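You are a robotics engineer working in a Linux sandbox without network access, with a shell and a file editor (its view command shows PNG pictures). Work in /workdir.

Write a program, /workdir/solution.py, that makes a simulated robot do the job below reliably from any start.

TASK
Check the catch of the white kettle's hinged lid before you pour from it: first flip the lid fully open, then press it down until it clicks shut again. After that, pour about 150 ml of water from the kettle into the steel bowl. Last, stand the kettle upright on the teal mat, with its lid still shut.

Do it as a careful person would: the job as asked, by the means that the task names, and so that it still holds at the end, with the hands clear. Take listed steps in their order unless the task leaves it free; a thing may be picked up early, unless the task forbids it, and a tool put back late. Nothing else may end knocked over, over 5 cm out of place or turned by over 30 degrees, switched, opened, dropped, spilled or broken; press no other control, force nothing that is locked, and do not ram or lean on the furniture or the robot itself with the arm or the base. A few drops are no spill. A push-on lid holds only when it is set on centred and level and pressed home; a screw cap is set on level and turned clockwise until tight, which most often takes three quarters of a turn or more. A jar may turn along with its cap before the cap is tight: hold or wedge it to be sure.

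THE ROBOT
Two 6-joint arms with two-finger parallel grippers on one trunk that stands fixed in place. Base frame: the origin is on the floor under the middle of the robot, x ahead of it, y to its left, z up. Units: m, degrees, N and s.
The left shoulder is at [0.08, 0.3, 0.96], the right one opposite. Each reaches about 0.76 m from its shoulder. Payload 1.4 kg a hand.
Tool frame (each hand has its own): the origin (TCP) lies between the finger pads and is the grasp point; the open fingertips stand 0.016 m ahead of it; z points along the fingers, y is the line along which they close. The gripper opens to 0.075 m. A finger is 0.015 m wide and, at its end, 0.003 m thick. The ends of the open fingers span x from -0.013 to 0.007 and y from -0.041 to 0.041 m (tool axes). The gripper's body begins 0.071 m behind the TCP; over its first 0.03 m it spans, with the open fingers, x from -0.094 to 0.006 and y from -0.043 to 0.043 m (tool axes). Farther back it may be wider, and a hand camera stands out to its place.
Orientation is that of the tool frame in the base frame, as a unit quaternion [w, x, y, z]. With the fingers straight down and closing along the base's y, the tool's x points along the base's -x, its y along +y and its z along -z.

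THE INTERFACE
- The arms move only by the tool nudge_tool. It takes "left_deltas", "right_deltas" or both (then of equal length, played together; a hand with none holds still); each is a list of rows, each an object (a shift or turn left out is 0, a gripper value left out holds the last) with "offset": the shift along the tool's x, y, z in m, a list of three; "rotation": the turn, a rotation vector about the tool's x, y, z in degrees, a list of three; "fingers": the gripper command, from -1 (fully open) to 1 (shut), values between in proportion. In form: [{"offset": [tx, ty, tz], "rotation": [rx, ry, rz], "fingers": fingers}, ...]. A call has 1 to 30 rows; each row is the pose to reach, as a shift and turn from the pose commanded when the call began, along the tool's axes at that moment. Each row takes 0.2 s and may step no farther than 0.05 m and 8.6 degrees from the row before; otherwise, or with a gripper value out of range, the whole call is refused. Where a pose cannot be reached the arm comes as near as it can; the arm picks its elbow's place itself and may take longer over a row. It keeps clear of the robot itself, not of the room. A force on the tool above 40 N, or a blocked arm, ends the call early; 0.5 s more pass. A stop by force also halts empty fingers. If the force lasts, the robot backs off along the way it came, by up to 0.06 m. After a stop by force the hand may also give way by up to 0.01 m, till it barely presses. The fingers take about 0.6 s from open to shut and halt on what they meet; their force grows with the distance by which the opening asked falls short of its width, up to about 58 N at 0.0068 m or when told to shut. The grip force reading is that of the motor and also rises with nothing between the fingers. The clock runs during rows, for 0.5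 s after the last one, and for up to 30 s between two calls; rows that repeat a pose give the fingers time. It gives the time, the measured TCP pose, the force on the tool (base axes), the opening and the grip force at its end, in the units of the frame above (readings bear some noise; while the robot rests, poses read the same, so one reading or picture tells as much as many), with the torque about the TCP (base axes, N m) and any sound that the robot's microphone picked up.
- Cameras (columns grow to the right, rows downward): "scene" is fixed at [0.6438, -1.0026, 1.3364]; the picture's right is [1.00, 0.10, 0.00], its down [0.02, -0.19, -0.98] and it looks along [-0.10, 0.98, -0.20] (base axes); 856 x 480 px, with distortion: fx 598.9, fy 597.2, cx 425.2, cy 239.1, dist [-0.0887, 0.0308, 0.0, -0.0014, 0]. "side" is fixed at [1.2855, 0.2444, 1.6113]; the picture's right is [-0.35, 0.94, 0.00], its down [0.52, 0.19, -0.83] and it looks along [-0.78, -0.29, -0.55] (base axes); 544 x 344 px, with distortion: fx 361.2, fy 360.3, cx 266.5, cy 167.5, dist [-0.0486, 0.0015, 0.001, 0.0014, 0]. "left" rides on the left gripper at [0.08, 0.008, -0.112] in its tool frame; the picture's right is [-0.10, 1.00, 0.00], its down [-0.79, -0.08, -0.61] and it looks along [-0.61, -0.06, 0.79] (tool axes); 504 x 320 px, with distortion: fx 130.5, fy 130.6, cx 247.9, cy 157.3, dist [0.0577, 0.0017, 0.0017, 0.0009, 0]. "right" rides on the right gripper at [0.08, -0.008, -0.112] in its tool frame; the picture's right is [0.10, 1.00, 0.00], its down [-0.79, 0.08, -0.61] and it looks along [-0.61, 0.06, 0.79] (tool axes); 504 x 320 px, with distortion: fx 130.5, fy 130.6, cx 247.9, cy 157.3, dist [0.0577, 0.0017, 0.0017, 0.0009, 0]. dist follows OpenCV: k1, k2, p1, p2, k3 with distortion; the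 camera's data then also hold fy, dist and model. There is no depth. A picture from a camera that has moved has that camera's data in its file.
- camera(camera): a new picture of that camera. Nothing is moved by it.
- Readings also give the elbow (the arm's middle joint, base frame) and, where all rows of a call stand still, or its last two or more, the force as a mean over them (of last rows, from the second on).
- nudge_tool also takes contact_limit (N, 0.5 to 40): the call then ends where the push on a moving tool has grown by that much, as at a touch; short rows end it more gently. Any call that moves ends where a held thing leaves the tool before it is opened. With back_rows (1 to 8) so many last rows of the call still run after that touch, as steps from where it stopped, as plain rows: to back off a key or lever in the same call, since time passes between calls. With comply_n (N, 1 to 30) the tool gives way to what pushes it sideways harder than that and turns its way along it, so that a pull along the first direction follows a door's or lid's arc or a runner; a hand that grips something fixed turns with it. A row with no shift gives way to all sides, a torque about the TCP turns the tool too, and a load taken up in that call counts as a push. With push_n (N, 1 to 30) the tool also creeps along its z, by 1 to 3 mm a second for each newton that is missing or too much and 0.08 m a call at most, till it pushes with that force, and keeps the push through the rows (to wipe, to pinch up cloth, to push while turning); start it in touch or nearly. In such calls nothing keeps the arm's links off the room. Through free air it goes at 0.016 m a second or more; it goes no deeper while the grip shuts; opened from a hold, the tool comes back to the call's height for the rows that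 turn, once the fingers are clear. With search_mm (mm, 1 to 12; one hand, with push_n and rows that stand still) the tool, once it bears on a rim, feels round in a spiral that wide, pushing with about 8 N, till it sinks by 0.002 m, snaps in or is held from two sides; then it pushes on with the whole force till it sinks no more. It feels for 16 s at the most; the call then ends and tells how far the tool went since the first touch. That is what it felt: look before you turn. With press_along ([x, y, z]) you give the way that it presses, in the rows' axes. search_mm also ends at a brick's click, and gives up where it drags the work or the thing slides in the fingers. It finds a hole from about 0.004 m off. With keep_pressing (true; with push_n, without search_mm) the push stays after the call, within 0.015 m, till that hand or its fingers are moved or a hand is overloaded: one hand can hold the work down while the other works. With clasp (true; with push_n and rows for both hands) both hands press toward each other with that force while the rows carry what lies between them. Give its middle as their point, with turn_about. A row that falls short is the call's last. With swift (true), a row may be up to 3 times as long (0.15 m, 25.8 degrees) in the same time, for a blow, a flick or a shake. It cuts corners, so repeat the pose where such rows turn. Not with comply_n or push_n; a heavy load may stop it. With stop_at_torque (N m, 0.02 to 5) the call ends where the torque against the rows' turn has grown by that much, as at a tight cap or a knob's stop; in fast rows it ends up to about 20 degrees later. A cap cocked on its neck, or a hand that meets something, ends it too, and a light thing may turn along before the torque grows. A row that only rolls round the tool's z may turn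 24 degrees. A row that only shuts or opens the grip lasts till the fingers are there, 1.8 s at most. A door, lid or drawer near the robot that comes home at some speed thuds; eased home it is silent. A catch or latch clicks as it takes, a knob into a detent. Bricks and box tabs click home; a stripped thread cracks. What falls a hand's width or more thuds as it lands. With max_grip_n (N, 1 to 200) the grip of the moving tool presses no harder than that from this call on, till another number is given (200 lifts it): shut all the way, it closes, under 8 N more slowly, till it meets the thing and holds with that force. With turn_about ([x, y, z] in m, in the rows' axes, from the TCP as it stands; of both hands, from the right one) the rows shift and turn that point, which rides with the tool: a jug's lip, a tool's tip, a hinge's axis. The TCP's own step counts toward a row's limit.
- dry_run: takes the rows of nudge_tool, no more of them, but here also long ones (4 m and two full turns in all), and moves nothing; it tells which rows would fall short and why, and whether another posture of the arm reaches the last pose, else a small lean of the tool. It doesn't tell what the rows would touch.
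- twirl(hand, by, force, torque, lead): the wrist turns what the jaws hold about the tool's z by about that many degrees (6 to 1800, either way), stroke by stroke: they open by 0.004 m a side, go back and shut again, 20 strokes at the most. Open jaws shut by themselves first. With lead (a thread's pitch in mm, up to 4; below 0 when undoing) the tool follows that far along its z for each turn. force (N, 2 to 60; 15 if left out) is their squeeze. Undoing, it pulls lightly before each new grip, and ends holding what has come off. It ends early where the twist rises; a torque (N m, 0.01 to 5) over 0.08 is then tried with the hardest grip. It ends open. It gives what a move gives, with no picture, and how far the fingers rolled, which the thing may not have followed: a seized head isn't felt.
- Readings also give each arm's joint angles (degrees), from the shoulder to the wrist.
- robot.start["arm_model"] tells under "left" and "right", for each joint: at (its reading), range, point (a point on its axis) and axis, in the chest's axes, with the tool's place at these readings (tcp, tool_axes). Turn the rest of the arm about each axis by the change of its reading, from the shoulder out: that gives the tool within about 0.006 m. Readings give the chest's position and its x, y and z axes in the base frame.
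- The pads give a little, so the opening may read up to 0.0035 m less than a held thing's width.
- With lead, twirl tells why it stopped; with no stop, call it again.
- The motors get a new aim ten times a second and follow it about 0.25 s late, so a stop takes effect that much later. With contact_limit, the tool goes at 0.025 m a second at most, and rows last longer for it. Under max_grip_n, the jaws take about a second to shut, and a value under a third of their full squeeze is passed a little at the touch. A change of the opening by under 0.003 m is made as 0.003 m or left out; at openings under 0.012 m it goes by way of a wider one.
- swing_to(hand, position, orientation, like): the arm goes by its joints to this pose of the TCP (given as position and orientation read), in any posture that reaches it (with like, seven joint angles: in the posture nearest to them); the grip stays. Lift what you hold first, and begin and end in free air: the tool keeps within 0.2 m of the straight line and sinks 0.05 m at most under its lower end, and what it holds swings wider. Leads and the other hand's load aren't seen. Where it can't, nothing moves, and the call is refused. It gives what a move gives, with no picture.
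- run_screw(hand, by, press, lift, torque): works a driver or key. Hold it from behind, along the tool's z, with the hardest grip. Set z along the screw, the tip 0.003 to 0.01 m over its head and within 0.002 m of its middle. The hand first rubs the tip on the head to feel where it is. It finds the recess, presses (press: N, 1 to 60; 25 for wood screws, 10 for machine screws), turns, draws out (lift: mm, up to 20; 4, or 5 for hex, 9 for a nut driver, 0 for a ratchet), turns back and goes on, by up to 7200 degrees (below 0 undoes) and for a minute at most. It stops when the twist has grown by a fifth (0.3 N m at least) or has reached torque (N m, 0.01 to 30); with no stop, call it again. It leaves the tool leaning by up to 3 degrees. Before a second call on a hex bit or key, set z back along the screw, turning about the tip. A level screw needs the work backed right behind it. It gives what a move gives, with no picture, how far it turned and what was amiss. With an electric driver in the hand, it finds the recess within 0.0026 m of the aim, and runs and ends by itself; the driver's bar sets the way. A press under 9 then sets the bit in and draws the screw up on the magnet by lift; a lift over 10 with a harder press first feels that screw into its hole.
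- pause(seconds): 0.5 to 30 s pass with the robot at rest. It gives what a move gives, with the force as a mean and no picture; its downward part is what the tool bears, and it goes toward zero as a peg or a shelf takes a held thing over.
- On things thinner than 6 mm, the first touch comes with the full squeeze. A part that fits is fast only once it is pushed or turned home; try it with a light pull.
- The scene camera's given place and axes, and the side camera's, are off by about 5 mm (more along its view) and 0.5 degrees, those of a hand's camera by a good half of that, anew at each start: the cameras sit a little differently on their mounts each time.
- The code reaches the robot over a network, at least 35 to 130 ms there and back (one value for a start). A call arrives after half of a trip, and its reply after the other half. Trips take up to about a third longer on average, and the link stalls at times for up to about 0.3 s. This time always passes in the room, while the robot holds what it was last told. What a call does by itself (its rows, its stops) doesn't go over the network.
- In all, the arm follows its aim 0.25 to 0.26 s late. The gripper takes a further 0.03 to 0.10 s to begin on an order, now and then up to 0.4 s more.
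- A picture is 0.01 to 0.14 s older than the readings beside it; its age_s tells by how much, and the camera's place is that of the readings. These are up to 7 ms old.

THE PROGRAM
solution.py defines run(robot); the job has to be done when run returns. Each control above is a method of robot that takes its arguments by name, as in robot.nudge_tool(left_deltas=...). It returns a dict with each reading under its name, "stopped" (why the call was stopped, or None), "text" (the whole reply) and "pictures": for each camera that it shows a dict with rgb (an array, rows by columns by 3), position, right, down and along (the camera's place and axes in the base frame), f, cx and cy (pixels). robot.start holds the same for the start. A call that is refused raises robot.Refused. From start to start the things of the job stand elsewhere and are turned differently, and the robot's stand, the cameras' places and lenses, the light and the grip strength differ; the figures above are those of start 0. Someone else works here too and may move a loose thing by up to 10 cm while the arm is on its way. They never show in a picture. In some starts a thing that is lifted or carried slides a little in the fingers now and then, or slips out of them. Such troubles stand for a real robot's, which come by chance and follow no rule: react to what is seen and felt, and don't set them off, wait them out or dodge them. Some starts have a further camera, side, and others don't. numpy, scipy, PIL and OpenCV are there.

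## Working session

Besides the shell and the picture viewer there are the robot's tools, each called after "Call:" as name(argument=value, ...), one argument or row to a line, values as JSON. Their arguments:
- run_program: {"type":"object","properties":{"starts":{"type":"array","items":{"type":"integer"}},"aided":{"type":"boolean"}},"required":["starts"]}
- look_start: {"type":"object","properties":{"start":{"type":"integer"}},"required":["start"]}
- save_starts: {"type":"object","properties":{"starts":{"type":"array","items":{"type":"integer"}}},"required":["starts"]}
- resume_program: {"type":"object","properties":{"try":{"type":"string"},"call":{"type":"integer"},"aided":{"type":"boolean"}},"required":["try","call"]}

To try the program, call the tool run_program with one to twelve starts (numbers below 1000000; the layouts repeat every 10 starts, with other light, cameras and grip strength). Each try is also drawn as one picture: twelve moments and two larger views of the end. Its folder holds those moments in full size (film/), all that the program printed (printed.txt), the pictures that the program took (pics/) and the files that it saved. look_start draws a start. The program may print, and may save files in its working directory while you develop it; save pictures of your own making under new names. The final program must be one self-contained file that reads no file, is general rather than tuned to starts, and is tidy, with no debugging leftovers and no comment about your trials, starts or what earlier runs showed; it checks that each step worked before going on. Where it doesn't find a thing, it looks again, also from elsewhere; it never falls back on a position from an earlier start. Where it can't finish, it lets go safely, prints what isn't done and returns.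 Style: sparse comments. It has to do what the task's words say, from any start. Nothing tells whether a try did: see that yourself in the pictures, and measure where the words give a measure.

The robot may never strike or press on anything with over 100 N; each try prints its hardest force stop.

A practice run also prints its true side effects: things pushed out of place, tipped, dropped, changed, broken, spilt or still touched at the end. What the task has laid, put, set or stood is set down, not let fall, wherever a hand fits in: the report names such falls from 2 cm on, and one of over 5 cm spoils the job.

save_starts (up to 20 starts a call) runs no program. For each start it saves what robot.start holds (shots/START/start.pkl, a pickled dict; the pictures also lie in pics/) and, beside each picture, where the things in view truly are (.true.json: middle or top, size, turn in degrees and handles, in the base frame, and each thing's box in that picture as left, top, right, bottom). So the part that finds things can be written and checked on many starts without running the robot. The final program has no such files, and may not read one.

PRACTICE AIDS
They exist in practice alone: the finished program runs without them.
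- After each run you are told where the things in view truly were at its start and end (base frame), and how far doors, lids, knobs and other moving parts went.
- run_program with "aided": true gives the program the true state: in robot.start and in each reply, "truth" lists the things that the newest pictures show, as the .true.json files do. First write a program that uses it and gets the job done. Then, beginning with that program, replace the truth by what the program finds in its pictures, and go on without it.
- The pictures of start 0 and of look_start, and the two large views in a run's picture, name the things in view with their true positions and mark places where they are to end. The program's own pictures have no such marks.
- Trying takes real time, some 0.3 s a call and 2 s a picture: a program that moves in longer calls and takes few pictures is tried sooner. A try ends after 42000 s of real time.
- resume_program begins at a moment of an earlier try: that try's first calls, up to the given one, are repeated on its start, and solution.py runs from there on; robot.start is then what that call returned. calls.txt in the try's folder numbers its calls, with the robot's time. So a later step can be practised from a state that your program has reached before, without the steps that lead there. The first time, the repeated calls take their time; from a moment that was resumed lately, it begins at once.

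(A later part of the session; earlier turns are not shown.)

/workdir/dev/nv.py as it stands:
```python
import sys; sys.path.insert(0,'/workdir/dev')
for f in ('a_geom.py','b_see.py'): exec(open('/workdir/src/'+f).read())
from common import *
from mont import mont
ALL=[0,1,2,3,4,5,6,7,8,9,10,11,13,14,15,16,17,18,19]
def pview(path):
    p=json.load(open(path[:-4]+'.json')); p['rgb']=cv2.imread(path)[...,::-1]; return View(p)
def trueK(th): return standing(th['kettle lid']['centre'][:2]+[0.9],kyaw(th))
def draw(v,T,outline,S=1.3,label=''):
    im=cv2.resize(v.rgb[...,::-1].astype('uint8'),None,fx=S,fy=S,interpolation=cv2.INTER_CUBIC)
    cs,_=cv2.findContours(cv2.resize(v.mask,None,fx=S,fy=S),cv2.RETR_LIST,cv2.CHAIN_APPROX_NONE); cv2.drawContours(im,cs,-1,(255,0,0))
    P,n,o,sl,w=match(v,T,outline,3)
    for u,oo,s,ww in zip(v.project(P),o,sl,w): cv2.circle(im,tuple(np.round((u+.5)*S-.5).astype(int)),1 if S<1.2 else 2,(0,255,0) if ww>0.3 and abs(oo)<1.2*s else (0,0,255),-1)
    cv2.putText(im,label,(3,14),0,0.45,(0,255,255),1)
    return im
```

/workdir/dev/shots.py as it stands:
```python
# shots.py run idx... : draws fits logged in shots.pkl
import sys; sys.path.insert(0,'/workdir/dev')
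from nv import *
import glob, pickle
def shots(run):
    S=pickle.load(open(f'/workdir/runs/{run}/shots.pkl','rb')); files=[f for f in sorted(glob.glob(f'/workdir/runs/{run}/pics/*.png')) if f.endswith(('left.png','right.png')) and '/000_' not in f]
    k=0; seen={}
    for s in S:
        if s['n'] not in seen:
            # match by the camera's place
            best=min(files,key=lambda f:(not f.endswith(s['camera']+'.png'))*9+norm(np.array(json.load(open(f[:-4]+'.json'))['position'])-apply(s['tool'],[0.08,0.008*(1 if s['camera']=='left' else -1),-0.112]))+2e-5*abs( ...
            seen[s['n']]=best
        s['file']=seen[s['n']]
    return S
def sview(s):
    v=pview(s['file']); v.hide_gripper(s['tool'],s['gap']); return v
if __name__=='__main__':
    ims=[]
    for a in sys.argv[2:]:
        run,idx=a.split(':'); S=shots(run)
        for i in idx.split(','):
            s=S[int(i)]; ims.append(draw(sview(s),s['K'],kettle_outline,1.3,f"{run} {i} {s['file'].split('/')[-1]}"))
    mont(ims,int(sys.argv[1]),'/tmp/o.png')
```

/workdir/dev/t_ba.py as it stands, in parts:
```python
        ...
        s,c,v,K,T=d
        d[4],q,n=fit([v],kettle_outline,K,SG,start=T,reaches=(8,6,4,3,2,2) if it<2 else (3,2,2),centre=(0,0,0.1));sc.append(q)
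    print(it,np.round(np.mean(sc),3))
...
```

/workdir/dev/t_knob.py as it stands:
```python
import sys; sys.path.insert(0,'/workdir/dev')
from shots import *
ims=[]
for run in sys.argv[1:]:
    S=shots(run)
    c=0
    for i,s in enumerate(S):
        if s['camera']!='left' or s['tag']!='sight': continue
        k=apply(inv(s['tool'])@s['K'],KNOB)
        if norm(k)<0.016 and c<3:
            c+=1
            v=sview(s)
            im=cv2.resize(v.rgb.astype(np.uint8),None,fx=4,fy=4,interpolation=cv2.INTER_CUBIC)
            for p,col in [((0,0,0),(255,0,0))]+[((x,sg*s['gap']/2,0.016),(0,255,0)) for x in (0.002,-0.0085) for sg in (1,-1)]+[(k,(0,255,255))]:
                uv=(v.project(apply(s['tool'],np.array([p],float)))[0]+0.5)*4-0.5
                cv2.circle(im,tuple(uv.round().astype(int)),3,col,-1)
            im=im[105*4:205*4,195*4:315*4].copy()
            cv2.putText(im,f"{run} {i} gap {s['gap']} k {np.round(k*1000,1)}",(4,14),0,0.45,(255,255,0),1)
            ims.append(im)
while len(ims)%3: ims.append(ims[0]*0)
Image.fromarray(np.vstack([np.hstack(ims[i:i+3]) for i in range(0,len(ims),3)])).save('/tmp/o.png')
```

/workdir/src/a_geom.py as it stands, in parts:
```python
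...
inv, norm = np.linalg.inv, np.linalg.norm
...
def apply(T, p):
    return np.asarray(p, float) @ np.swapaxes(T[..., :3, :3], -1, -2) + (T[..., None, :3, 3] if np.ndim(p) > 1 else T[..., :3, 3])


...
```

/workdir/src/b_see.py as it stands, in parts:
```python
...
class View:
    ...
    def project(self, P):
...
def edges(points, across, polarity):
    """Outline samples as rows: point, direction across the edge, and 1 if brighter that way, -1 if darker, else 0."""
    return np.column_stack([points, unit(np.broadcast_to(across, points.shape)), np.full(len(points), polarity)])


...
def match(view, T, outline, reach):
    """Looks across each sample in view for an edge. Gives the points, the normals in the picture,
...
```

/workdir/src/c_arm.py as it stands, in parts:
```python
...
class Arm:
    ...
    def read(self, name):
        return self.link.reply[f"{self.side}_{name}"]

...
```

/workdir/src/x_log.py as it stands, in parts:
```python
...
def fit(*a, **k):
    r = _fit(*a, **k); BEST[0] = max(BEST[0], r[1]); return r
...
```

View /tmp/o.png

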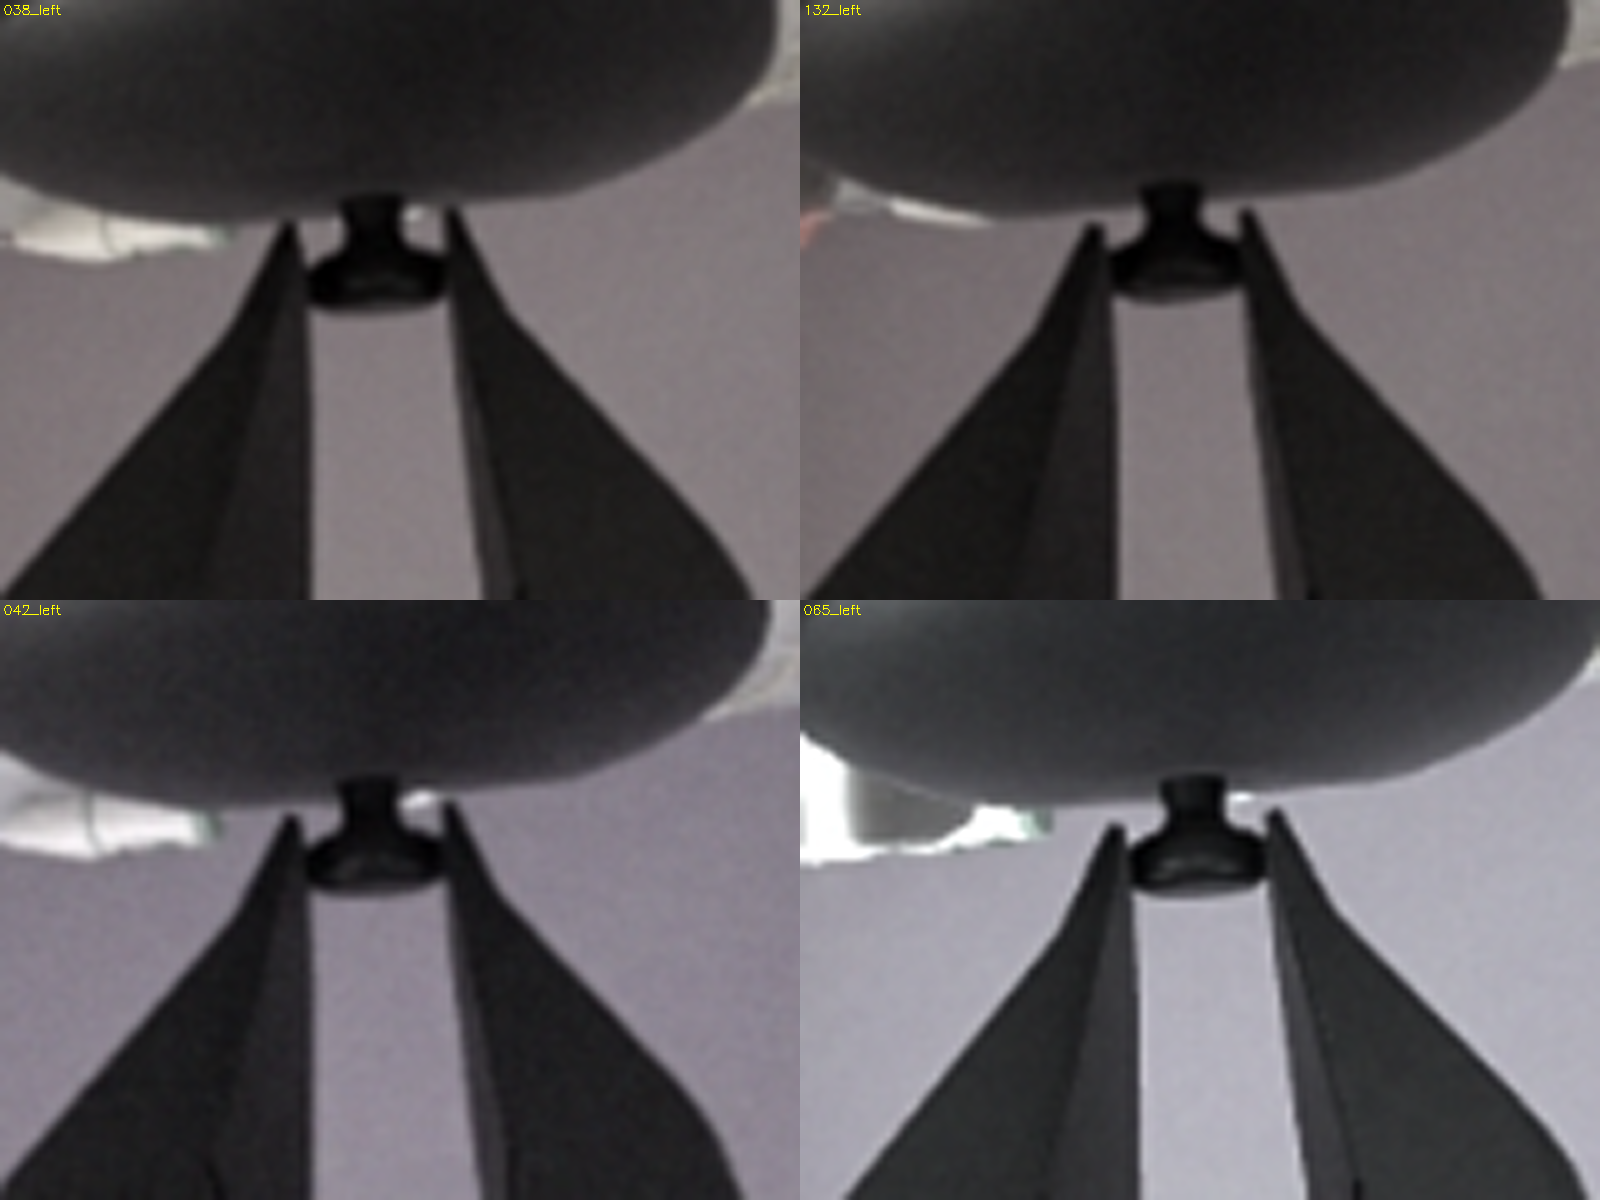

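```bash
cd /workdir/dev; sed -i "s#^Image.fromarray(\(.*\)).save('/tmp/o.png')#cv2.imwrite('/tmp/o.png',(\1)[...,::-1])#" t_knob.py; python3 t_knob.py 034_start123 034_start133 034_start119
```

```text
(no output)
```

View /tmp/o.png

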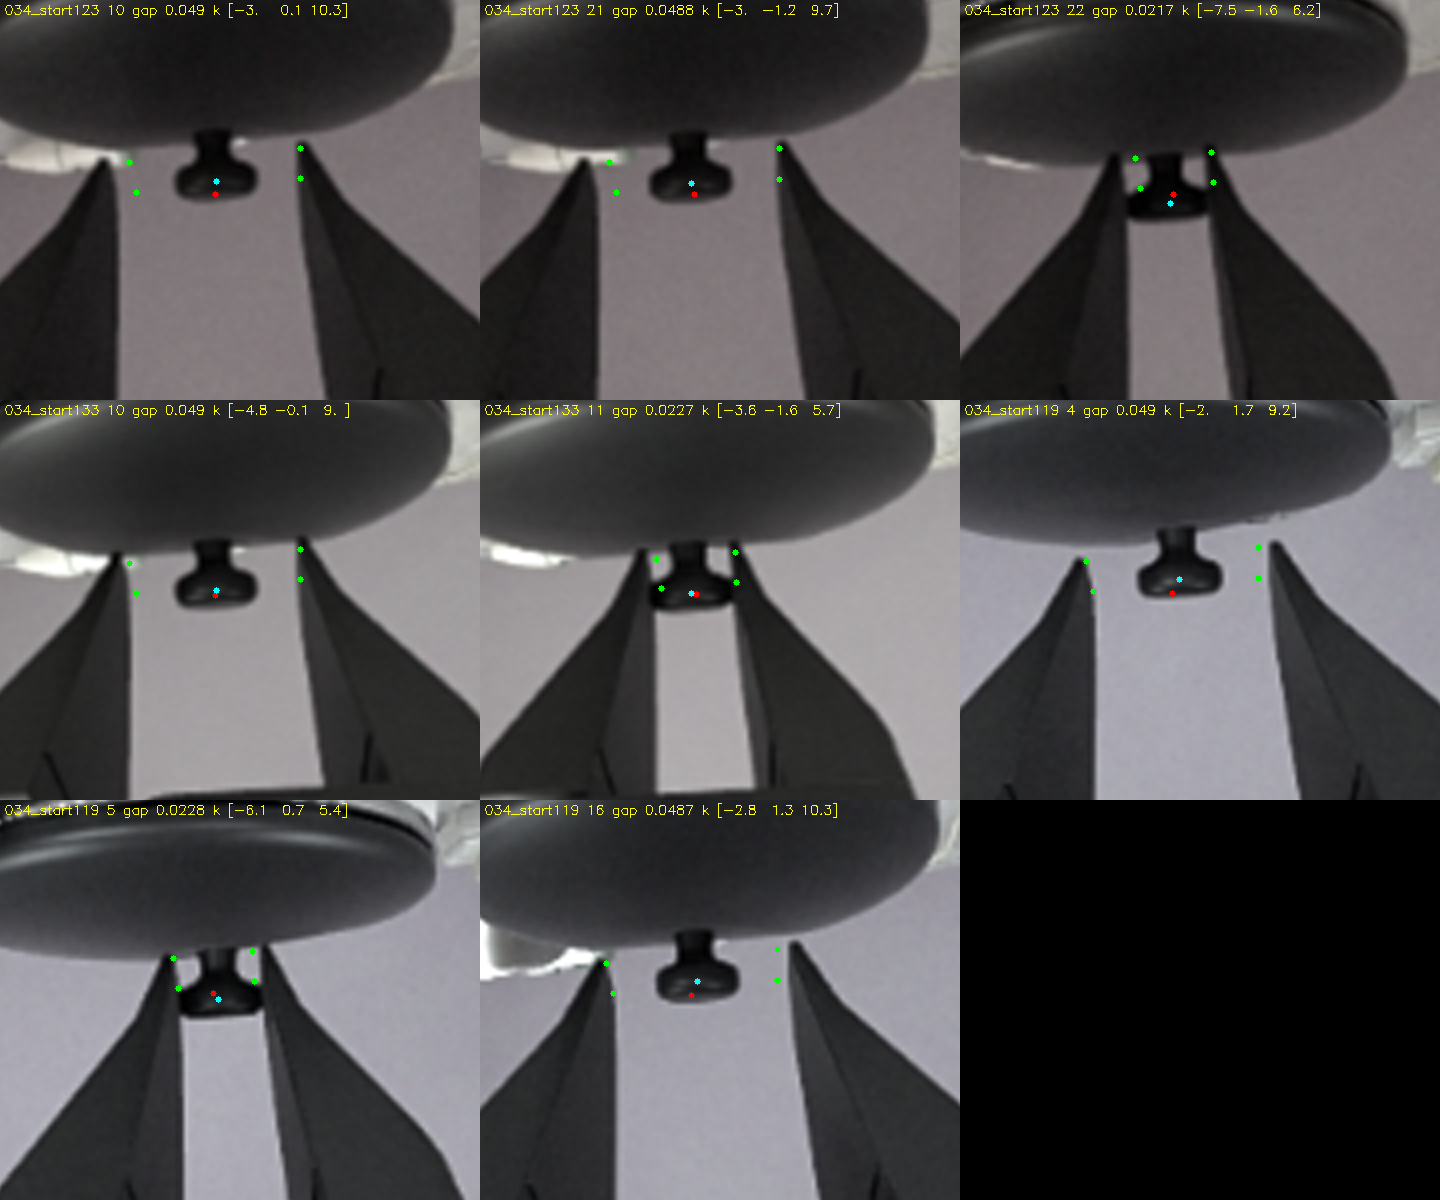

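```bash
cd /workdir/dev; ls ../shots | head -40 | tr '\n' ' '; ls ../runs/034_start123/pics | head -20 | tr '\n' ' '; python3 - <<'EOF'
import cv2, numpy as np
fs=['../runs/034_start123/pics/000_left.png','../runs/034_start119/pics/000_right.png']
import glob
fs+=sorted(glob.glob('../runs/034_start133/pics/*left.png'))[1:2]+sorted(glob.glob('../runs/034_start133/pics/*right.png'))[1:2]
ims=[cv2.resize(cv2.imread(f)[110:320,130:380],None,fx=3.2,fy=3.2,interpolation=cv2.INTER_CUBIC) for f in fs]
cv2.imwrite('/tmp/o.png',np.vstack([np.hstack(ims[:2]),np.hstack(ims[2:])]))
EOF
```

```text
0 1 10 11 13 14 15 16 17 18 19 2 3 4 5 6 7 8 9 000_left.json 000_left.png 000_right.json 000_right.png 000_scene.json 000_scene.png 000_side.json 000_side.png 003_scene.json 003_scene.png 004_side.json 004_side.png 007_left.json 007_left.png 008_scene.json 008_scene.png 009_side.json 009_side.png 013_right.json 013_right.png 
```

View /tmp/o.png

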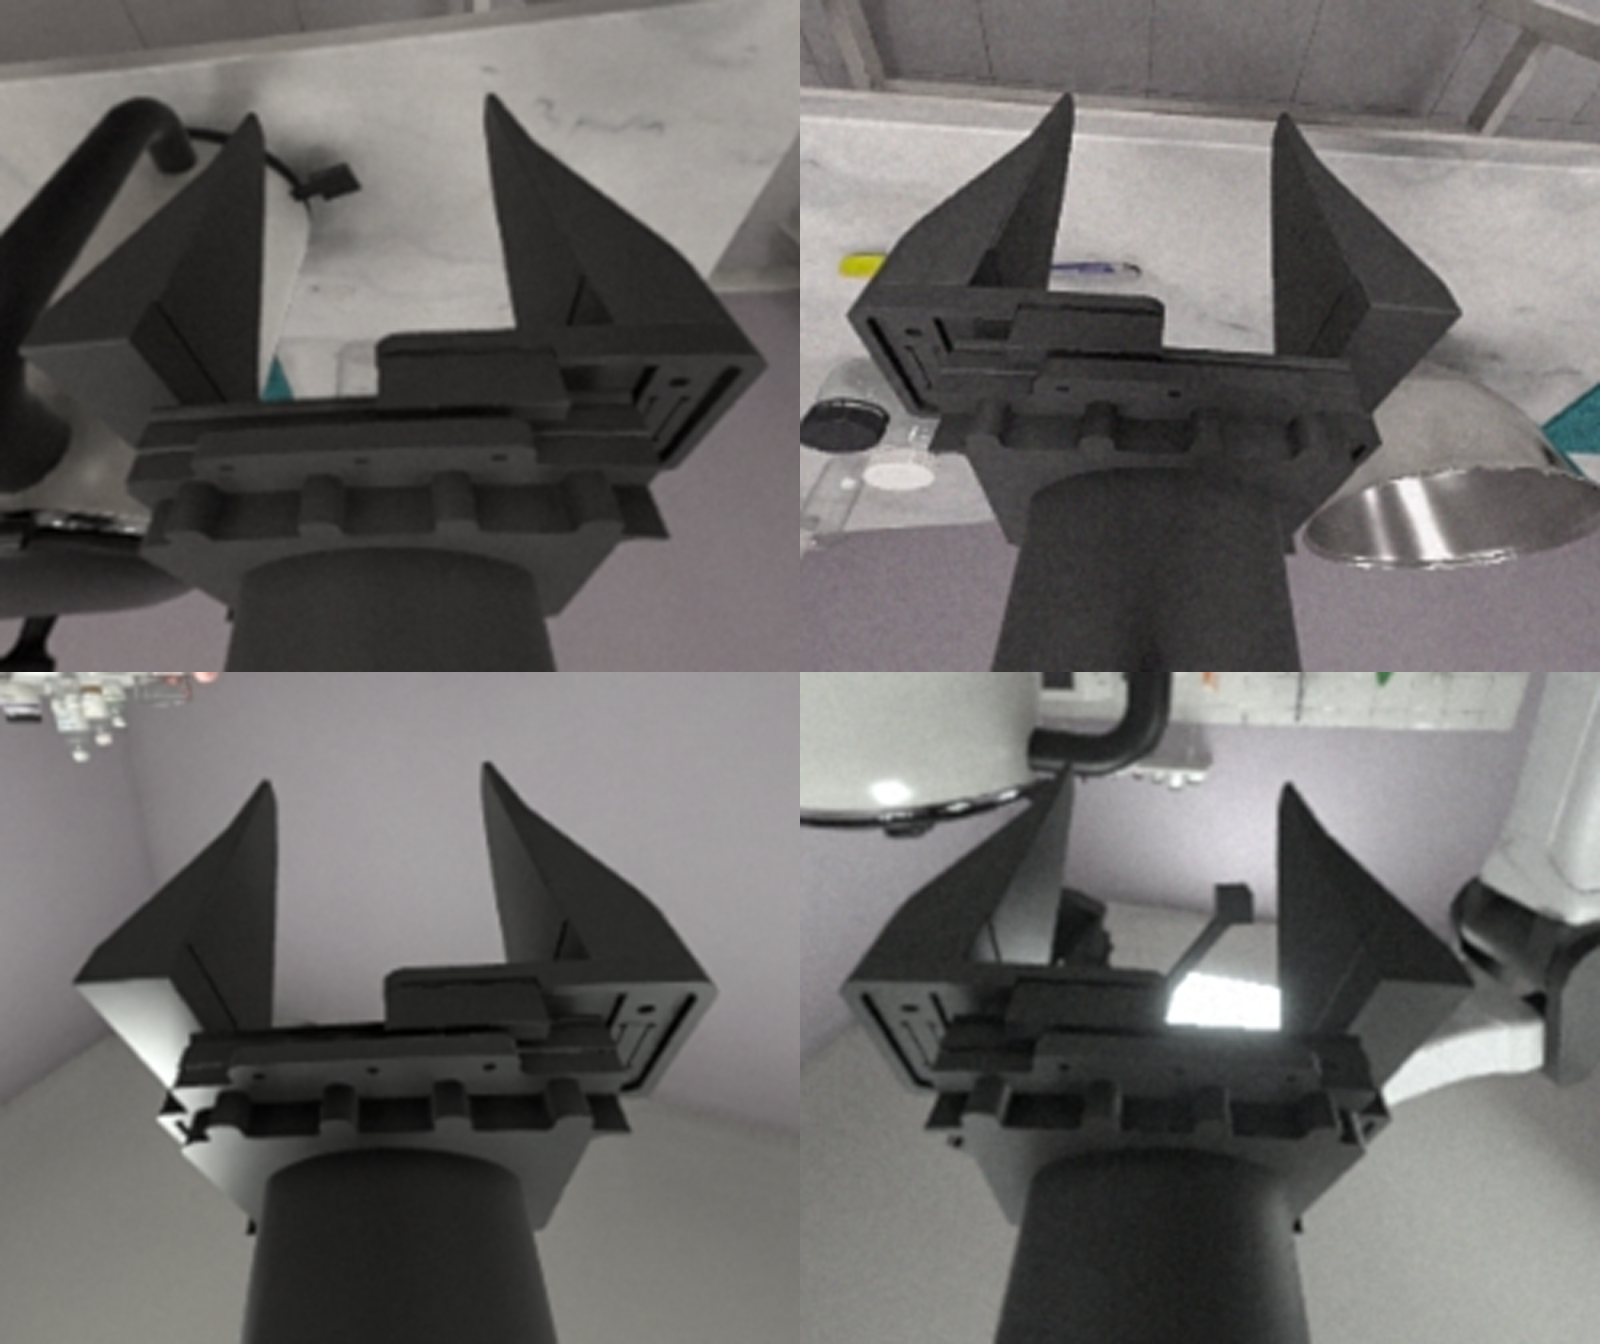

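```bash
cd /workdir/dev; cat > t_finger.py <<'EOF'
import sys; sys.path.insert(0,'/workdir/dev')
from shots import *
import scipy.sparse as sp
ZK=np.array([0.016,0.006,-0.002,-0.05])
def finger(par,gap):
    z=np.linspace(0.013,-0.046,24); zi=np.linspace(0.011,-0.035,16)
    outer=np.column_stack([0.002+0.1*(0.016-z),gap/2+np.interp(-z,-ZK,par[:4]),z])
    inner=np.column_stack([-0.0085-0.75*(0.016-zi),gap/2+np.interp(-zi,[-0.016,0.035],par[4:6]),zi])
    return np.concatenate([edges(P*[1,s,1],s*d*Y,1) for s in (1,-1) for P,d in ((outer,1),(inner,-1))])
par=np.array([0.003,0.004,0.006,0.022,0,0.])
data={}
for run in sorted(os.listdir('/workdir/runs')):
    if run[:3] not in ('030','031','032','033','034') or not os.path.exists(f'/workdir/runs/{run}/shots.pkl'): continue
    S=shots(run)
    for s in S:
        key=(run.split('start')[1],s['camera'])
        if s['gap']>0.04 and len(data.setdefault(key,[]))<4 and (not data[key] or data[key][0][0]==run): data[key].append((run,pview(s['file']),s['tool'],s['gap']))
print(len(data),sum(map(len,data.values())))
SPREAD=[0.004,0.003,0.004,0.3,0.3,0.3]
def one(v,tool,gap,par,prior=np.eye(4),reaches=(6,4,3,2,2)):
    ol=lambda eye: finger(par,gap)
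    T,sc=fit(v,ol,tool,SPREAD,reaches,(0.08,0,-0.112)); return inv(tool)@T,sc
if __name__=='__main__':
  for it in range(6):
    res=[];A=[];b=[];offs=[]
    for key,L in data.items():
        for run,v,tool,gap in L:
            D,sc=one(v,tool,gap,par); T=tool@D
            P,n,o,sl,w=match(v,T,lambda eye:finger(par,gap),3)
            res.append((key,gap,sc,apply(D,[0,0,0.01])-[0,0,0.01]))
            if len(P)!=80 or sc<0.3: continue
            # residual relative to the nominal mount
            P0=apply(tool,finger(par,gap)[:,:3]); o0=o+np.sum((v.project(P)-v.project(P0))*n,1)
            J=np.stack([np.sum((v.project(apply(tool,finger(par+d,gap)[:,:3]))-v.project(P0))*n,1)/1e-5 for d in np.eye(6)*1e-5],1)
            ww=w/(1+o**2); A.append(J*ww[:,None]); b.append(o0*ww); offs.append(np.where(w>0.5,o,np.nan))
    d=np.linalg.lstsq(np.vstack(A),np.concatenate(b),rcond=None)[0]; par=par+d
    print(it,np.round(par*1000,2),'score',np.round(np.percentile([r[2] for r in res],[5,25,50,75]),2),'mean',np.round(np.mean([r[3] for r in res],0)*1000,2),'sd',np.round(np.std([r[3] for r in res],0)*1000,2))
  print(np.round(np.nanmean(offs,0),2).reshape(2,40))
  for key in data:
    print(key,' | '.join(f"{r[1]:.3f} {r[2]:.2f} {np.round(r[3]*1000,1)}" for r in res if r[0]==key))
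EOF
python3 t_finger.py 2>&1 | cut -c1-200 | head -120
```

```text
Traceback (most recent call last):
  File "/workdir/dev/t_finger.py", line 12, in <module>
    for run in sorted(os.listdir('/workdir/runs')):
                      ^^
NameError: name 'os' is not defined. Did you forget to import 'os'?
```

```bash
cd /workdir/dev; sed -i 's/^import scipy.sparse as sp/import os/' t_finger.py; python3 t_finger.py 2>&1 | cut -c1-200 | head -100
```

```text
42 168
0 [ 3.52  4.12  6.15 22.57  0.02  0.69] score [0.37 0.42 0.49 0.63] mean [ 0.37  0.04 -0.47] sd [1.87 1.43 2.56]
1 [ 3.73  4.33  6.06 22.87  0.01  0.99] score [0.38 0.45 0.51 0.63] mean [ 0.1  -0.03 -0.09] sd [1.73 1.46 2.38]
2 [ 3.86  4.6   5.93 23.13  0.03  1.23] score [0.39 0.46 0.53 0.62] mean [ 0.15 -0.07 -0.17] sd [1.66 1.52 2.28]
3 [ 3.93  4.85  5.76 23.4   0.06  1.35] score [0.38 0.47 0.54 0.61] mean [ 0.12 -0.05 -0.13] sd [1.61 1.55 2.21]
4 [ 4.    5.12  5.6  23.72  0.11  1.47] score [0.38 0.48 0.55 0.59] mean [ 0.2  -0.03 -0.24] sd [1.58 1.58 2.18]
5 [ 4.06  5.32  5.46 23.99  0.18  1.54] score [0.38 0.49 0.55 0.58] mean [ 0.18 -0.06 -0.22] sd [1.53 1.6  2.11]
[[ 1.09  1.09  1.12  1.16  1.28  1.38  1.38  0.78  0.21 -0.26 -0.52 -0.46 -0.62 -0.63 -0.79 -0.79 -0.88 -0.78 -1.07 -1.12 -1.28 -1.54 -1.54 -1.66 -0.26 -0.13 -0.04
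   0.07  0.06  0.07  0.03  0.02 -0.01 -0.03 -0.08 -0.07 -0.09 -0.11 -0.1  -0.09]
 [ 1.24  1.19  1.18  1.19  1.3   1.44  1.43  0.81  0.29 -0.19 -0.38 -0.29 -0.36 -0.63 -0.72 -0.71 -0.78 -0.88 -0.98 -1.27 -1.35 -1.63 -1.62 -1.95 -0.37 -0.24 -0.12
  -0.04 -0.05 -0.07 -0.06 -0.04 -0.06 -0.07 -0.08 -0.06 -0.06 -0.08 -0.07 -0.04]]
('100', 'left') 0.075 0.55 [ 3.2  0.7 -4.5] | 0.049 0.63 [ 2.9  1.4 -4. ] | 0.049 0.65 [ 2.8  1.3 -3.8] | 0.049 0.65 [ 2.8  1.3 -3.8]
('100', 'right') 0.075 0.39 [ 2.1  1.6 -2.8] | 0.049 0.46 [ 0.8  2.  -0.9] | 0.049 0.44 [ 1.2  1.8 -1.5] | 0.049 0.49 [ 1.1  2.2 -1.4]
('119', 'left') 0.075 0.56 [ 3.2  1.4 -4.4] | 0.049 0.58 [ 2.7  1.6 -3.9] | 0.049 0.58 [ 2.3  1.7 -3.4] | 0.049 0.57 [ 2.6  1.6 -3.9]
('119', 'right') 0.075 0.41 [-2.3 -0.4  3.3] | 0.049 0.46 [-2.   0.8  2.7] | 0.049 0.49 [-2.  -0.8  2.7] | 0.049 0.55 [-2.1 -0.6  2.8]
('120', 'left') 0.075 0.54 [ 1.2  1.1 -1.5] | 0.049 0.57 [ 0.7  1.2 -1. ] | 0.049 0.56 [ 1.1  1.4 -1.6] | 0.049 0.55 [ 0.7  1.2 -1.1]
('120', 'right') 0.075 0.43 [ 0.5  0.7 -0.7] | 0.049 0.47 [ 0.1 -0.4 -0.1] | 0.049 0.54 [ 0.2 -0.7 -0.4] | 0.049 0.56 [ 0.3 -0.6 -0.6]
('121', 'left') 0.075 0.50 [ 1.2 -1.8 -1.4] | 0.049 0.58 [ 1.3 -1.5 -1.5] | 0.049 0.59 [ 1.5 -1.4 -1.7] | 0.049 0.59 [ 1.6 -1.4 -1.9]
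('121', 'right') 0.075 0.46 [-0.3  2.4  0.6] | 0.049 0.48 [ 0.1  2.2 -0. ] | 0.049 0.54 [ 0.4  2.5 -0.4] | 0.049 0.54 [ 0.2  2.  -0.2]
('123', 'left') 0.075 0.38 [ 1.1 -1.1 -1. ] | 0.075 0.38 [ 1.2 -0.9 -1.2] | 0.049 0.41 [ 0.6 -1.2 -0.7] | 0.049 0.42 [ 0.3 -1.3 -0.3]
('123', 'right') 0.075 0.46 [ 0.1 -1.7  0. ] | 0.049 0.49 [-0.2 -1.6  0.2] | 0.049 0.54 [ 0.1 -1.8 -0.3] | 0.049 0.01 [ 0.1 -0.5 -0.2]
('124', 'left') 0.075 0.51 [ 2.5 -1.6 -3.6] | 0.049 0.52 [ 1.8 -1.7 -2.6] | 0.049 0.54 [ 1.6 -1.9 -2.4] | 0.049 0.50 [ 1.4 -1.8 -2.1]
('124', 'right') 0.075 0.53 [-0.9  2.8  1.4] | 0.049 0.55 [-0.5  2.1  0.9] | 0.049 0.61 [-0.6  2.9  1. ] | 0.049 0.62 [-0.5  2.5  0.9]
('125', 'left') 0.075 0.59 [-1.2  2.   1.7] | 0.049 0.63 [-1.3  2.5  1.7] | 0.049 0.59 [-0.6  2.2  0.8] | 0.049 0.62 [-1.1  2.4  1.3]
('125', 'right') 0.075 0.53 [ 0.5 -2.9 -0.6] | 0.049 0.55 [-0.4 -2.3  0.5] | 0.049 0.57 [ 0.2 -2.5 -0.2] | 0.049 0.01 [-0.  0.  0.]
('126', 'left') 0.075 0.58 [ 1.8  0.1 -2.4] | 0.049 0.63 [ 1.5  0.  -2. ] | 0.049 0.63 [ 1.4  0.  -1.9] | 0.049 0.64 [ 1.3  0.2 -1.7]
('126', 'right') 0.075 0.40 [-1.6 -0.1  2.2] | 0.049 0.58 [-2.3  1.   3.4] | 0.049 0.61 [-2.4  1.   3.6] | 0.049 0.64 [-2.3  0.8  3.4]
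('127', 'left') 0.075 0.52 [ 0.5 -1.3 -0.5] | 0.049 0.57 [ 0.3 -1.4 -0.6] | 0.049 0.58 [ 0.3 -1.9 -0.5] | 0.049 0.56 [ 0.8 -1.8 -1.2]
('127', 'right') 0.075 0.45 [ 1.1 -0.7 -1.4] | 0.049 0.44 [ 0.5 -0.7 -0.7] | 0.049 0.51 [ 1.4 -0.9 -1.8] | 0.049 0.53 [ 1.2 -1.1 -1.6]
('128', 'left') 0.075 0.49 [ 1.  -2.3 -1.2] | 0.049 0.57 [ 1.1 -2.7 -1.6] | 0.049 0.57 [ 1.2 -2.4 -1.7] | 0.049 0.57 [ 1.1 -2.7 -1.7]
('128', 'right') 0.075 0.44 [ 1.9  4.4 -2.3] | 0.049 0.53 [ 2.1  3.9 -2.8] | 0.049 0.53 [ 2.2  3.7 -2.9] | 0.049 0.55 [ 2.3  3.8 -3. ]
('129', 'left') 0.075 0.33 [ 3.  -2.7 -4.3] | 0.049 0.29 [ 2.4 -2.8 -3.3] | 0.049 0.30 [ 2.4 -2.9 -3.3] | 0.049 0.28 [ 2.4 -3.  -3.3]
('129', 'right') 0.075 0.42 [ 0.9 -2.1 -1.3] | 0.049 0.45 [-0.4 -2.3  0.6] | 0.049 0.46 [ 0.1 -2.5 -0.3] | 0.049 0.49 [ 0.4 -2.3 -0.7]
('142', 'left') 0.075 0.57 [ 1.  -1.3 -1.8] | 0.075 0.58 [ 1.1 -1.1 -1.8] | 0.049 0.55 [ 0.8 -1.4 -1.5] | 0.049 0.56 [ 0.9 -1.5 -1.6]
('142', 'right') 0.075 0.41 [ 3.6  1.3 -4.8] | 0.049 0.54 [ 2.8  1.3 -3.7] | 0.049 0.53 [ 3.1  1.7 -4.2] | 0.049 0.56 [ 3.2  1.4 -4.4]
('130', 'left') 0.075 0.57 [ 0.5 -0.5 -0.6] | 0.049 0.60 [-0.3 -0.   0.4] | 0.049 0.62 [ 0.  -0.4 -0.1] | 0.049 0.63 [-0.2 -0.6  0.3]
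('130', 'right') 0.075 0.48 [ 2.3 -0.  -2.9] | 0.049 0.49 [ 0.9  0.8 -0.9] | 0.049 0.57 [ 1.1  0.9 -1.3] | 0.049 0.07 [ 0.5 -0.5 -0.7]
('131', 'left') 0.075 0.54 [-0.4  0.5  0.1] | 0.049 0.52 [-0.2 -0.1 -0.1] | 0.049 0.54 [-0.3 -0.4  0.1] | 0.049 0.52 [-0.5  0.4  0.4]
('131', 'right') 0.075 0.47 [-2.3 -1.2  3.2] | 0.049 0.50 [-2.1 -0.8  3. ] | 0.049 0.58 [-2.  -1.   2.9] | 0.049 0.52 [-1.9 -0.9  2.6]
('133', 'left') 0.075 0.58 [-0.2 -2.   0.3] | 0.075 0.55 [-0.2 -1.6  0.2] | 0.049 0.57 [ 0.1 -1.2 -0.1] | 0.049 0.57 [-0.  -1.5  0.1]
('133', 'right') 0.075 0.39 [-0.4 -0.   0.6] | 0.049 0.51 [-0.3 -0.9  0.5] | 0.049 0.52 [-0.4 -0.9  0.5] | 0.049 0.56 [-0.5 -0.6  0.6]
('134', 'left') 0.075 0.54 [-0.9  1.2  1.6] | 0.049 0.65 [-0.4  0.6  0.7] | 0.049 0.63 [-0.3  1.2  0.7] | 0.049 0.64 [-0.2  1.1  0.4]
('134', 'right') 0.075 0.47 [-2.4 -1.3  3.1] | 0.049 0.45 [-2.2 -1.4  2.8] | 0.049 0.51 [-2.  -1.1  2.7] | 0.049 0.52 [-2.4 -0.8  3.1]
('135', 'left') 0.075 0.47 [ 0.7  1.3 -0.9] | 0.049 0.67 [ 0.4  1.1 -0.4] | 0.049 0.60 [ 1.4  1.4 -1.7] | 0.049 0.65 [ 1.   1.3 -1.2]
('135', 'right') 0.075 0.56 [-0.5  0.   0.9] | 0.049 0.60 [-0.4 -0.1  0.7] | 0.049 0.60 [-0.7 -0.2  1.1] | 0.049 0.61 [-0.3 -0.1  0.5]
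('136', 'left') 0.075 0.55 [-0.7  1.9  0.9] | 0.049 0.64 [-0.4  1.7  0.6] | 0.049 0.63 [-0.3  1.7  0.5] | 0.049 0.64 [-0.4  1.4  0.6]
('136', 'right') 0.075 0.50 [-1.2 -2.3  1.7] | 0.049 0.52 [-1.2 -2.4  1.6] | 0.049 0.56 [-0.9 -2.2  1.3] | 0.049 0.58 [-1.1 -2.5  1.4]
('137', 'left') 0.075 0.56 [-1.4 -0.   2.2] | 0.049 0.68 [-1.7 -0.4  2.4] | 0.049 0.68 [-1.7  0.   2.3] | 0.049 0.68 [-1.8 -0.2  2.4]
('137', 'right') 0.075 0.47 [-4.7 -0.2  6.6] | 0.049 0.58 [-3.8 -0.3  5.5] | 0.049 0.56 [-3.7 -0.3  5.1] | 0.049 0.63 [-3.9 -0.8  5.6]
('138', 'left') 0.075 0.55 [-0.3 -1.9  0.3] | 0.049 0.59 [-0.3 -1.8  0.3] | 0.049 0.61 [-0.1 -1.8  0.1] | 0.049 0.58 [-0.  -1.9  0. ]
('138', 'right') 0.075 0.46 [ 0.8  1.  -1. ] | 0.049 0.51 [ 0.8  1.  -1.1] | 0.049 0.51 [ 1.3  1.1 -1.6] | 0.049 0.57 [ 1.   1.1 -1.4]
('139', 'left') 0.075 0.52 [-0.8  0.7  1.2] | 0.049 0.58 [-0.1  0.8  0.1] | 0.049 0.57 [-0.2  0.7  0.2] | 0.049 0.59 [-0.3  0.9  0.3]
('139', 'right') 0.075 0.48 [-1.3  1.4  1.6] | 0.049 0.44 [-1.2  0.8  1.5] | 0.049 0.47 [-1.2  1.2  1.4] | 0.049 0.47 [-0.8  1.1  0.9]
```

```bash
cd /workdir/dev; python3 - <<'EOF'
s=open('t_finger.py').read()
s=s.replace("""    return np.concatenate([edges(P*[1,s,1],s*d*Y,1) for s in (1,-1) for P,d in ((outer,1),(inner,-1))])""",
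"""    eye=np.array([0.08,0,-0.112])
    return np.concatenate([edges(P*[1,s,1],s*d*np.cross(eye-P*[1,s,1],np.gradient(P*[1,s,1],axis=0)),1) for s in (1,-1) for P,d in ((outer,1),(inner,-1))])""")
s=s.replace("par=np.array([0.003,0.004,0.006,0.022,0,0.])","par=np.array([0.003,0.004,0.006,0.022,0,0.]); print(finger(par,0.05)[[0,20,30,45,70]])")
s=s.replace("SPREAD=[0.004,0.003,0.004,","SPREAD=[0.005,0.004,0.005,")
s=s.replace("reaches=(6,4,3,2,2)","reaches=(8,6,4,3,2,2)")
open('t_finger.py','w').write(s)
EOF
python3 t_finger.py 2>&1 | cut -c1-200 | head -100
```

```text
[[ 0.0023  0.0283  0.013   0.5255  0.8398  0.1365  1.    ]
 [ 0.0074  0.0431 -0.0383  0.6891  0.664   0.2902  1.    ]
 [-0.0261  0.025  -0.0074 -0.1336 -0.986   0.1002  1.    ]
 [ 0.0036 -0.0305  0.0002  0.6511 -0.717   0.2489  1.    ]
 [-0.0261 -0.025  -0.0074 -0.1336  0.986   0.1002  1.    ]]
42 168
0 [ 4.45  6.36  5.92 21.37  0.46  1.32] score [0.53 0.66 0.71 0.75] mean [ 0.83 -0.03 -3.08] sd [2.  1.7 2.1]
1 [ 4.55  6.47  6.14 20.98  0.41  1.67] score [0.71 0.84 0.87 0.9 ] mean [ 0.21 -0.08 -0.66] sd [2.19 1.69 2.59]
2 [ 4.7   6.5   6.27 20.84  0.34  1.75] score [0.72 0.85 0.89 0.92] mean [ 0.02 -0.1   0.01] sd [2.18 1.7  2.53]
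3 [ 4.78  6.52  6.32 20.81  0.31  1.79] score [0.72 0.86 0.9  0.92] mean [ 0.01 -0.1   0.06] sd [2.17 1.7  2.5 ]
4 [ 4.82  6.54  6.34 20.81  0.29  1.81] score [0.73 0.86 0.9  0.92] mean [-0.01 -0.1   0.06] sd [2.17 1.7  2.49]
5 [ 4.83  6.55  6.34 20.81  0.28  1.82] score [0.73 0.86 0.9  0.92] mean [-0.01 -0.1   0.06] sd [2.17 1.7  2.49]
[[ 0.31  0.19  0.07  0.05  0.34  0.62  0.8   0.42  0.05 -0.17 -0.22 -0.19 -0.16 -0.14 -0.1  -0.08 -0.04 -0.01  0.04  0.07  0.12  0.16  0.21  0.27 -0.19 -0.04  0.07
   0.19  0.17  0.18  0.17  0.16  0.14  0.13  0.11  0.11  0.09  0.1   0.14  0.15]
 [ 0.39  0.28  0.16  0.13  0.39  0.68  0.86  0.47  0.11 -0.15 -0.22 -0.21 -0.18 -0.17 -0.14 -0.12 -0.09 -0.09 -0.06 -0.05 -0.03 -0.01  0.02  0.03 -0.29 -0.16 -0.02
   0.07  0.08  0.06  0.04  0.12  0.11  0.1   0.07  0.08  0.12  0.18  0.1   0.11]]
('100', 'left') 0.075 0.90 [ 4.1  0.7 -2.2] | 0.049 0.94 [ 3.7  1.3 -1.9] | 0.049 0.94 [ 3.5  1.2 -1.8] | 0.049 0.94 [ 3.5  1.3 -2.1]
('100', 'right') 0.075 0.74 [ 3.1  1.4 -3. ] | 0.049 0.81 [ 2.6  1.6 -2.4] | 0.049 0.88 [ 2.3  1.5 -3.1] | 0.049 0.90 [ 2.4  2.  -2.9]
('119', 'left') 0.075 0.89 [ 1.5  1.4 -4.7] | 0.049 0.93 [ 1.   1.6 -4.7] | 0.049 0.93 [ 0.6  1.7 -4.5] | 0.049 0.93 [ 0.9  1.6 -4.8]
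('119', 'right') 0.075 0.72 [-4.3 -0.5  3.1] | 0.049 0.80 [-3.2  0.8  2.9] | 0.049 0.85 [-3.9 -0.8  2.9] | 0.049 0.89 [-3.9 -0.6  3. ]
('120', 'left') 0.075 0.91 [-0.3  1.1 -1.4] | 0.049 0.94 [-0.7  1.1 -0.8] | 0.049 0.93 [-0.2  1.4 -1.3] | 0.049 0.91 [-0.6  1.2 -1. ]
('120', 'right') 0.075 0.72 [-1.4  0.6 -1.7] | 0.049 0.82 [-1.8 -0.4 -1.6] | 0.049 0.89 [-1.6 -0.7 -1.5] | 0.049 0.91 [-1.6 -0.5 -1.4]
('121', 'left') 0.075 0.90 [ 2.1 -2.   2.1] | 0.049 0.91 [ 1.9 -1.7  1.4] | 0.049 0.93 [ 2.  -1.6  1.3] | 0.049 0.93 [ 2.1 -1.6  1.6]
('121', 'right') 0.075 0.83 [-1.9  2.6  0.6] | 0.049 0.83 [-1.6  2.4  0.1] | 0.049 0.89 [-1.2  2.7 -0. ] | 0.049 0.91 [-1.6  2.2 -0.1]
('123', 'left') 0.075 0.87 [ 3.4 -2.7 -7.3] | 0.075 0.87 [ 3.6 -2.6 -7.5] | 0.049 0.90 [ 3.  -2.4 -6.3] | 0.049 0.91 [ 2.9 -2.5 -6.5]
('123', 'right') 0.075 0.84 [-1.5 -1.8 -0.5] | 0.049 0.85 [-1.7 -1.6 -0.4] | 0.049 0.90 [-1.3 -1.8 -1. ] | 0.049 0.03 [ 1.3 -1.4  0.4]
('124', 'left') 0.075 0.89 [ 2.6 -1.6 -3.2] | 0.049 0.93 [ 2.8 -1.7 -3.4] | 0.049 0.94 [ 2.7 -1.9 -3.1] | 0.049 0.93 [ 2.6 -1.8 -3.3]
('124', 'right') 0.075 0.83 [-0.5  3.   3. ] | 0.049 0.84 [0.1 2.2 2.2] | 0.049 0.90 [0.1 2.9 2.6] | 0.049 0.92 [-0.1  2.7  2.7]
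('125', 'left') 0.075 0.92 [-1.   2.   2.8] | 0.049 0.95 [-1.   2.5  1.8] | 0.049 0.92 [-1.5  2.2  1.6] | 0.049 0.94 [-0.9  2.4  1.8]
('125', 'right') 0.075 0.86 [ 0.9 -3.  -0.2] | 0.049 0.87 [ 0.7 -2.7 -0.4] | 0.049 0.91 [ 1.  -2.7 -0.2] | 0.049 0.01 [-0. -0.  0.]
('126', 'left') 0.075 0.89 [ 2.5  0.1 -0.4] | 0.049 0.93 [ 2.2 -0.   0.1] | 0.049 0.92 [ 2.1 -0.   0.2] | 0.049 0.93 [1.9 0.2 0.2]
('126', 'right') 0.075 0.70 [-2.1  1.   4.9] | 0.049 0.84 [-2.   1.2  4.2] | 0.049 0.85 [-2.   1.   4.4] | 0.049 0.89 [-1.8  1.   4.6]
('127', 'left') 0.075 0.91 [-0.3 -1.4  0. ] | 0.049 0.92 [ 0.4 -1.3 -0.6] | 0.049 0.92 [-0.  -1.8 -0.4] | 0.049 0.93 [ 0.2 -1.8 -0.8]
('127', 'right') 0.075 0.79 [-0.2 -0.6 -1.4] | 0.049 0.83 [-0.3 -0.9 -1.2] | 0.049 0.89 [ 0.  -0.8 -1.7] | 0.049 0.90 [ 0.2 -1.1 -1.6]
('128', 'left') 0.075 0.87 [-0.1 -2.4 -0.9] | 0.049 0.92 [-0.5 -2.8 -1.8] | 0.049 0.92 [-0.4 -2.5 -1.9] | 0.049 0.91 [-0.5 -2.8 -1.9]
('128', 'right') 0.075 0.80 [ 0.9  4.9 -2.1] | 0.049 0.89 [ 0.7  4.2 -2.6] | 0.049 0.89 [ 0.8  4.  -2.7] | 0.049 0.92 [ 1.1  4.  -3. ]
('129', 'left') 0.075 0.87 [ 6.4 -2.8  0.6] | 0.049 0.91 [ 6.1 -2.8  0.7] | 0.049 0.91 [ 6.  -3.   0.7] | 0.049 0.92 [ 6.6 -3.1  0.8]
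('129', 'right') 0.075 0.75 [ 1.  -2.2 -1. ] | 0.049 0.84 [ 1.1 -2.9 -1.3] | 0.049 0.89 [ 0.8 -2.9 -1.2] | 0.049 0.91 [ 1.  -2.6 -1.5]
('142', 'left') 0.075 0.92 [-0.9 -1.3 -3.5] | 0.075 0.91 [-0.8 -1.  -3.1] | 0.049 0.93 [-1.  -1.3 -3.7] | 0.049 0.94 [-1.  -1.5 -3.3]
('142', 'right') 0.075 0.70 [ 4.3  1.5 -2.2] | 0.049 0.87 [ 3.8  1.3 -1.7] | 0.049 0.86 [ 4.1  1.7 -1.8] | 0.049 0.90 [ 4.   1.5 -2.5]
('130', 'left') 0.075 0.88 [ 0.6 -0.5  0.7] | 0.049 0.93 [-0.   0.   1.1] | 0.049 0.92 [ 0.7 -0.4  0.9] | 0.049 0.92 [ 0.4 -0.6  1.1]
('130', 'right') 0.075 0.75 [ 2.5  0.3 -0. ] | 0.049 0.81 [ 1.8  0.8 -0.1] | 0.049 0.90 [ 2.1  0.9 -0.3] | 0.049 0.10 [ 0.4 -0.9  0.2]
('131', 'left') 0.075 0.93 [-2.5  0.6 -2. ] | 0.049 0.94 [-2.6  0.  -2.5] | 0.049 0.94 [-2.7 -0.4 -1.9] | 0.049 0.94 [-2.9  0.4 -1.9]
('131', 'right') 0.075 0.79 [-2.2 -1.   4.1] | 0.049 0.78 [-1.4 -0.7  2.8] | 0.049 0.88 [-1.9 -0.9  3.5] | 0.049 0.78 [-1.7 -0.8  2.7]
('133', 'left') 0.075 0.91 [-0.1 -2.   1.2] | 0.075 0.92 [-0.3 -1.6  0.9] | 0.049 0.94 [-0.9 -1.3  0.5] | 0.049 0.94 [-0.6 -1.6  0.5]
('133', 'right') 0.075 0.75 [-1.3 -0.3  0.1] | 0.049 0.85 [-2.1 -0.9  0.4] | 0.049 0.87 [-2.  -0.9  0.4] | 0.049 0.90 [-2.1 -0.6  0.7]
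('134', 'left') 0.075 0.89 [-0.2  1.1  4.6] | 0.049 0.93 [0.1 0.4 3.1] | 0.049 0.93 [0.2 1.2 3. ] | 0.049 0.93 [0.2 1.  3.1]
('134', 'right') 0.075 0.82 [-4.3 -1.4  2.1] | 0.049 0.79 [-4.  -1.4  0.7] | 0.049 0.88 [-3.9 -1.2  1.8] | 0.049 0.89 [-4.4 -0.8  1.9]
('135', 'left') 0.075 0.90 [1.6 1.2 2.8] | 0.049 0.91 [0.7 1.  2. ] | 0.049 0.91 [1.5 1.1 2.4] | 0.049 0.93 [1.2 1.1 2.4]
('135', 'right') 0.075 0.86 [0.1 0.1 2.4] | 0.049 0.88 [0.4 0.  2.3] | 0.049 0.88 [-0.  -0.2  2.4] | 0.049 0.87 [0.1 0.1 2. ]
('136', 'left') 0.075 0.87 [-0.5  1.9  2.2] | 0.049 0.93 [0.1 1.8 2.1] | 0.049 0.92 [-0.   1.8  1.7] | 0.049 0.92 [-0.   1.5  1.9]
('136', 'right') 0.075 0.80 [-0.8 -2.3  2.8] | 0.049 0.86 [-0.9 -2.5  1.9] | 0.049 0.88 [-0.6 -2.3  2.3] | 0.049 0.90 [-1.1 -2.4  2.4]
('137', 'left') 0.075 0.88 [-0.8 -0.1  4.9] | 0.049 0.91 [-1.4 -0.3  3.1] | 0.049 0.91 [-1.4  0.1  3.2] | 0.049 0.91 [-1.4 -0.1  3. ]
('137', 'right') 0.075 0.58 [-3.  -0.1  3.1] | 0.049 0.71 [-2.3 -0.2  3.7] | 0.049 0.77 [-3.5  0.1  4.6] | 0.049 0.77 [-3.2 -0.6  4.9]
('138', 'left') 0.075 0.91 [-0.3 -2.   1. ] | 0.049 0.94 [-0.2 -1.8  0.6] | 0.049 0.95 [ 0.  -1.8  0.8] | 0.049 0.95 [-0.2 -2.   0.4]
('138', 'right') 0.075 0.84 [-0.5  1.  -1.1] | 0.049 0.88 [-0.8  1.1 -1.4] | 0.049 0.87 [-0.2  1.2 -1.2] | 0.049 0.92 [-0.6  1.2 -1.5]
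('139', 'left') 0.075 0.92 [-1.5  0.7  1.7] | 0.049 0.94 [-1.1  0.8  0.6] | 0.049 0.93 [-1.4  0.7  0.7] | 0.049 0.94 [-1.1  0.9  0.8]
('139', 'right') 0.075 0.79 [-3.6  1.3 -1.1] | 0.049 0.80 [-3.3  0.7 -1.6] | 0.049 0.86 [-3.6  1.2 -1.6] | 0.049 0.91 [-3.5  1.3 -1.9]
```

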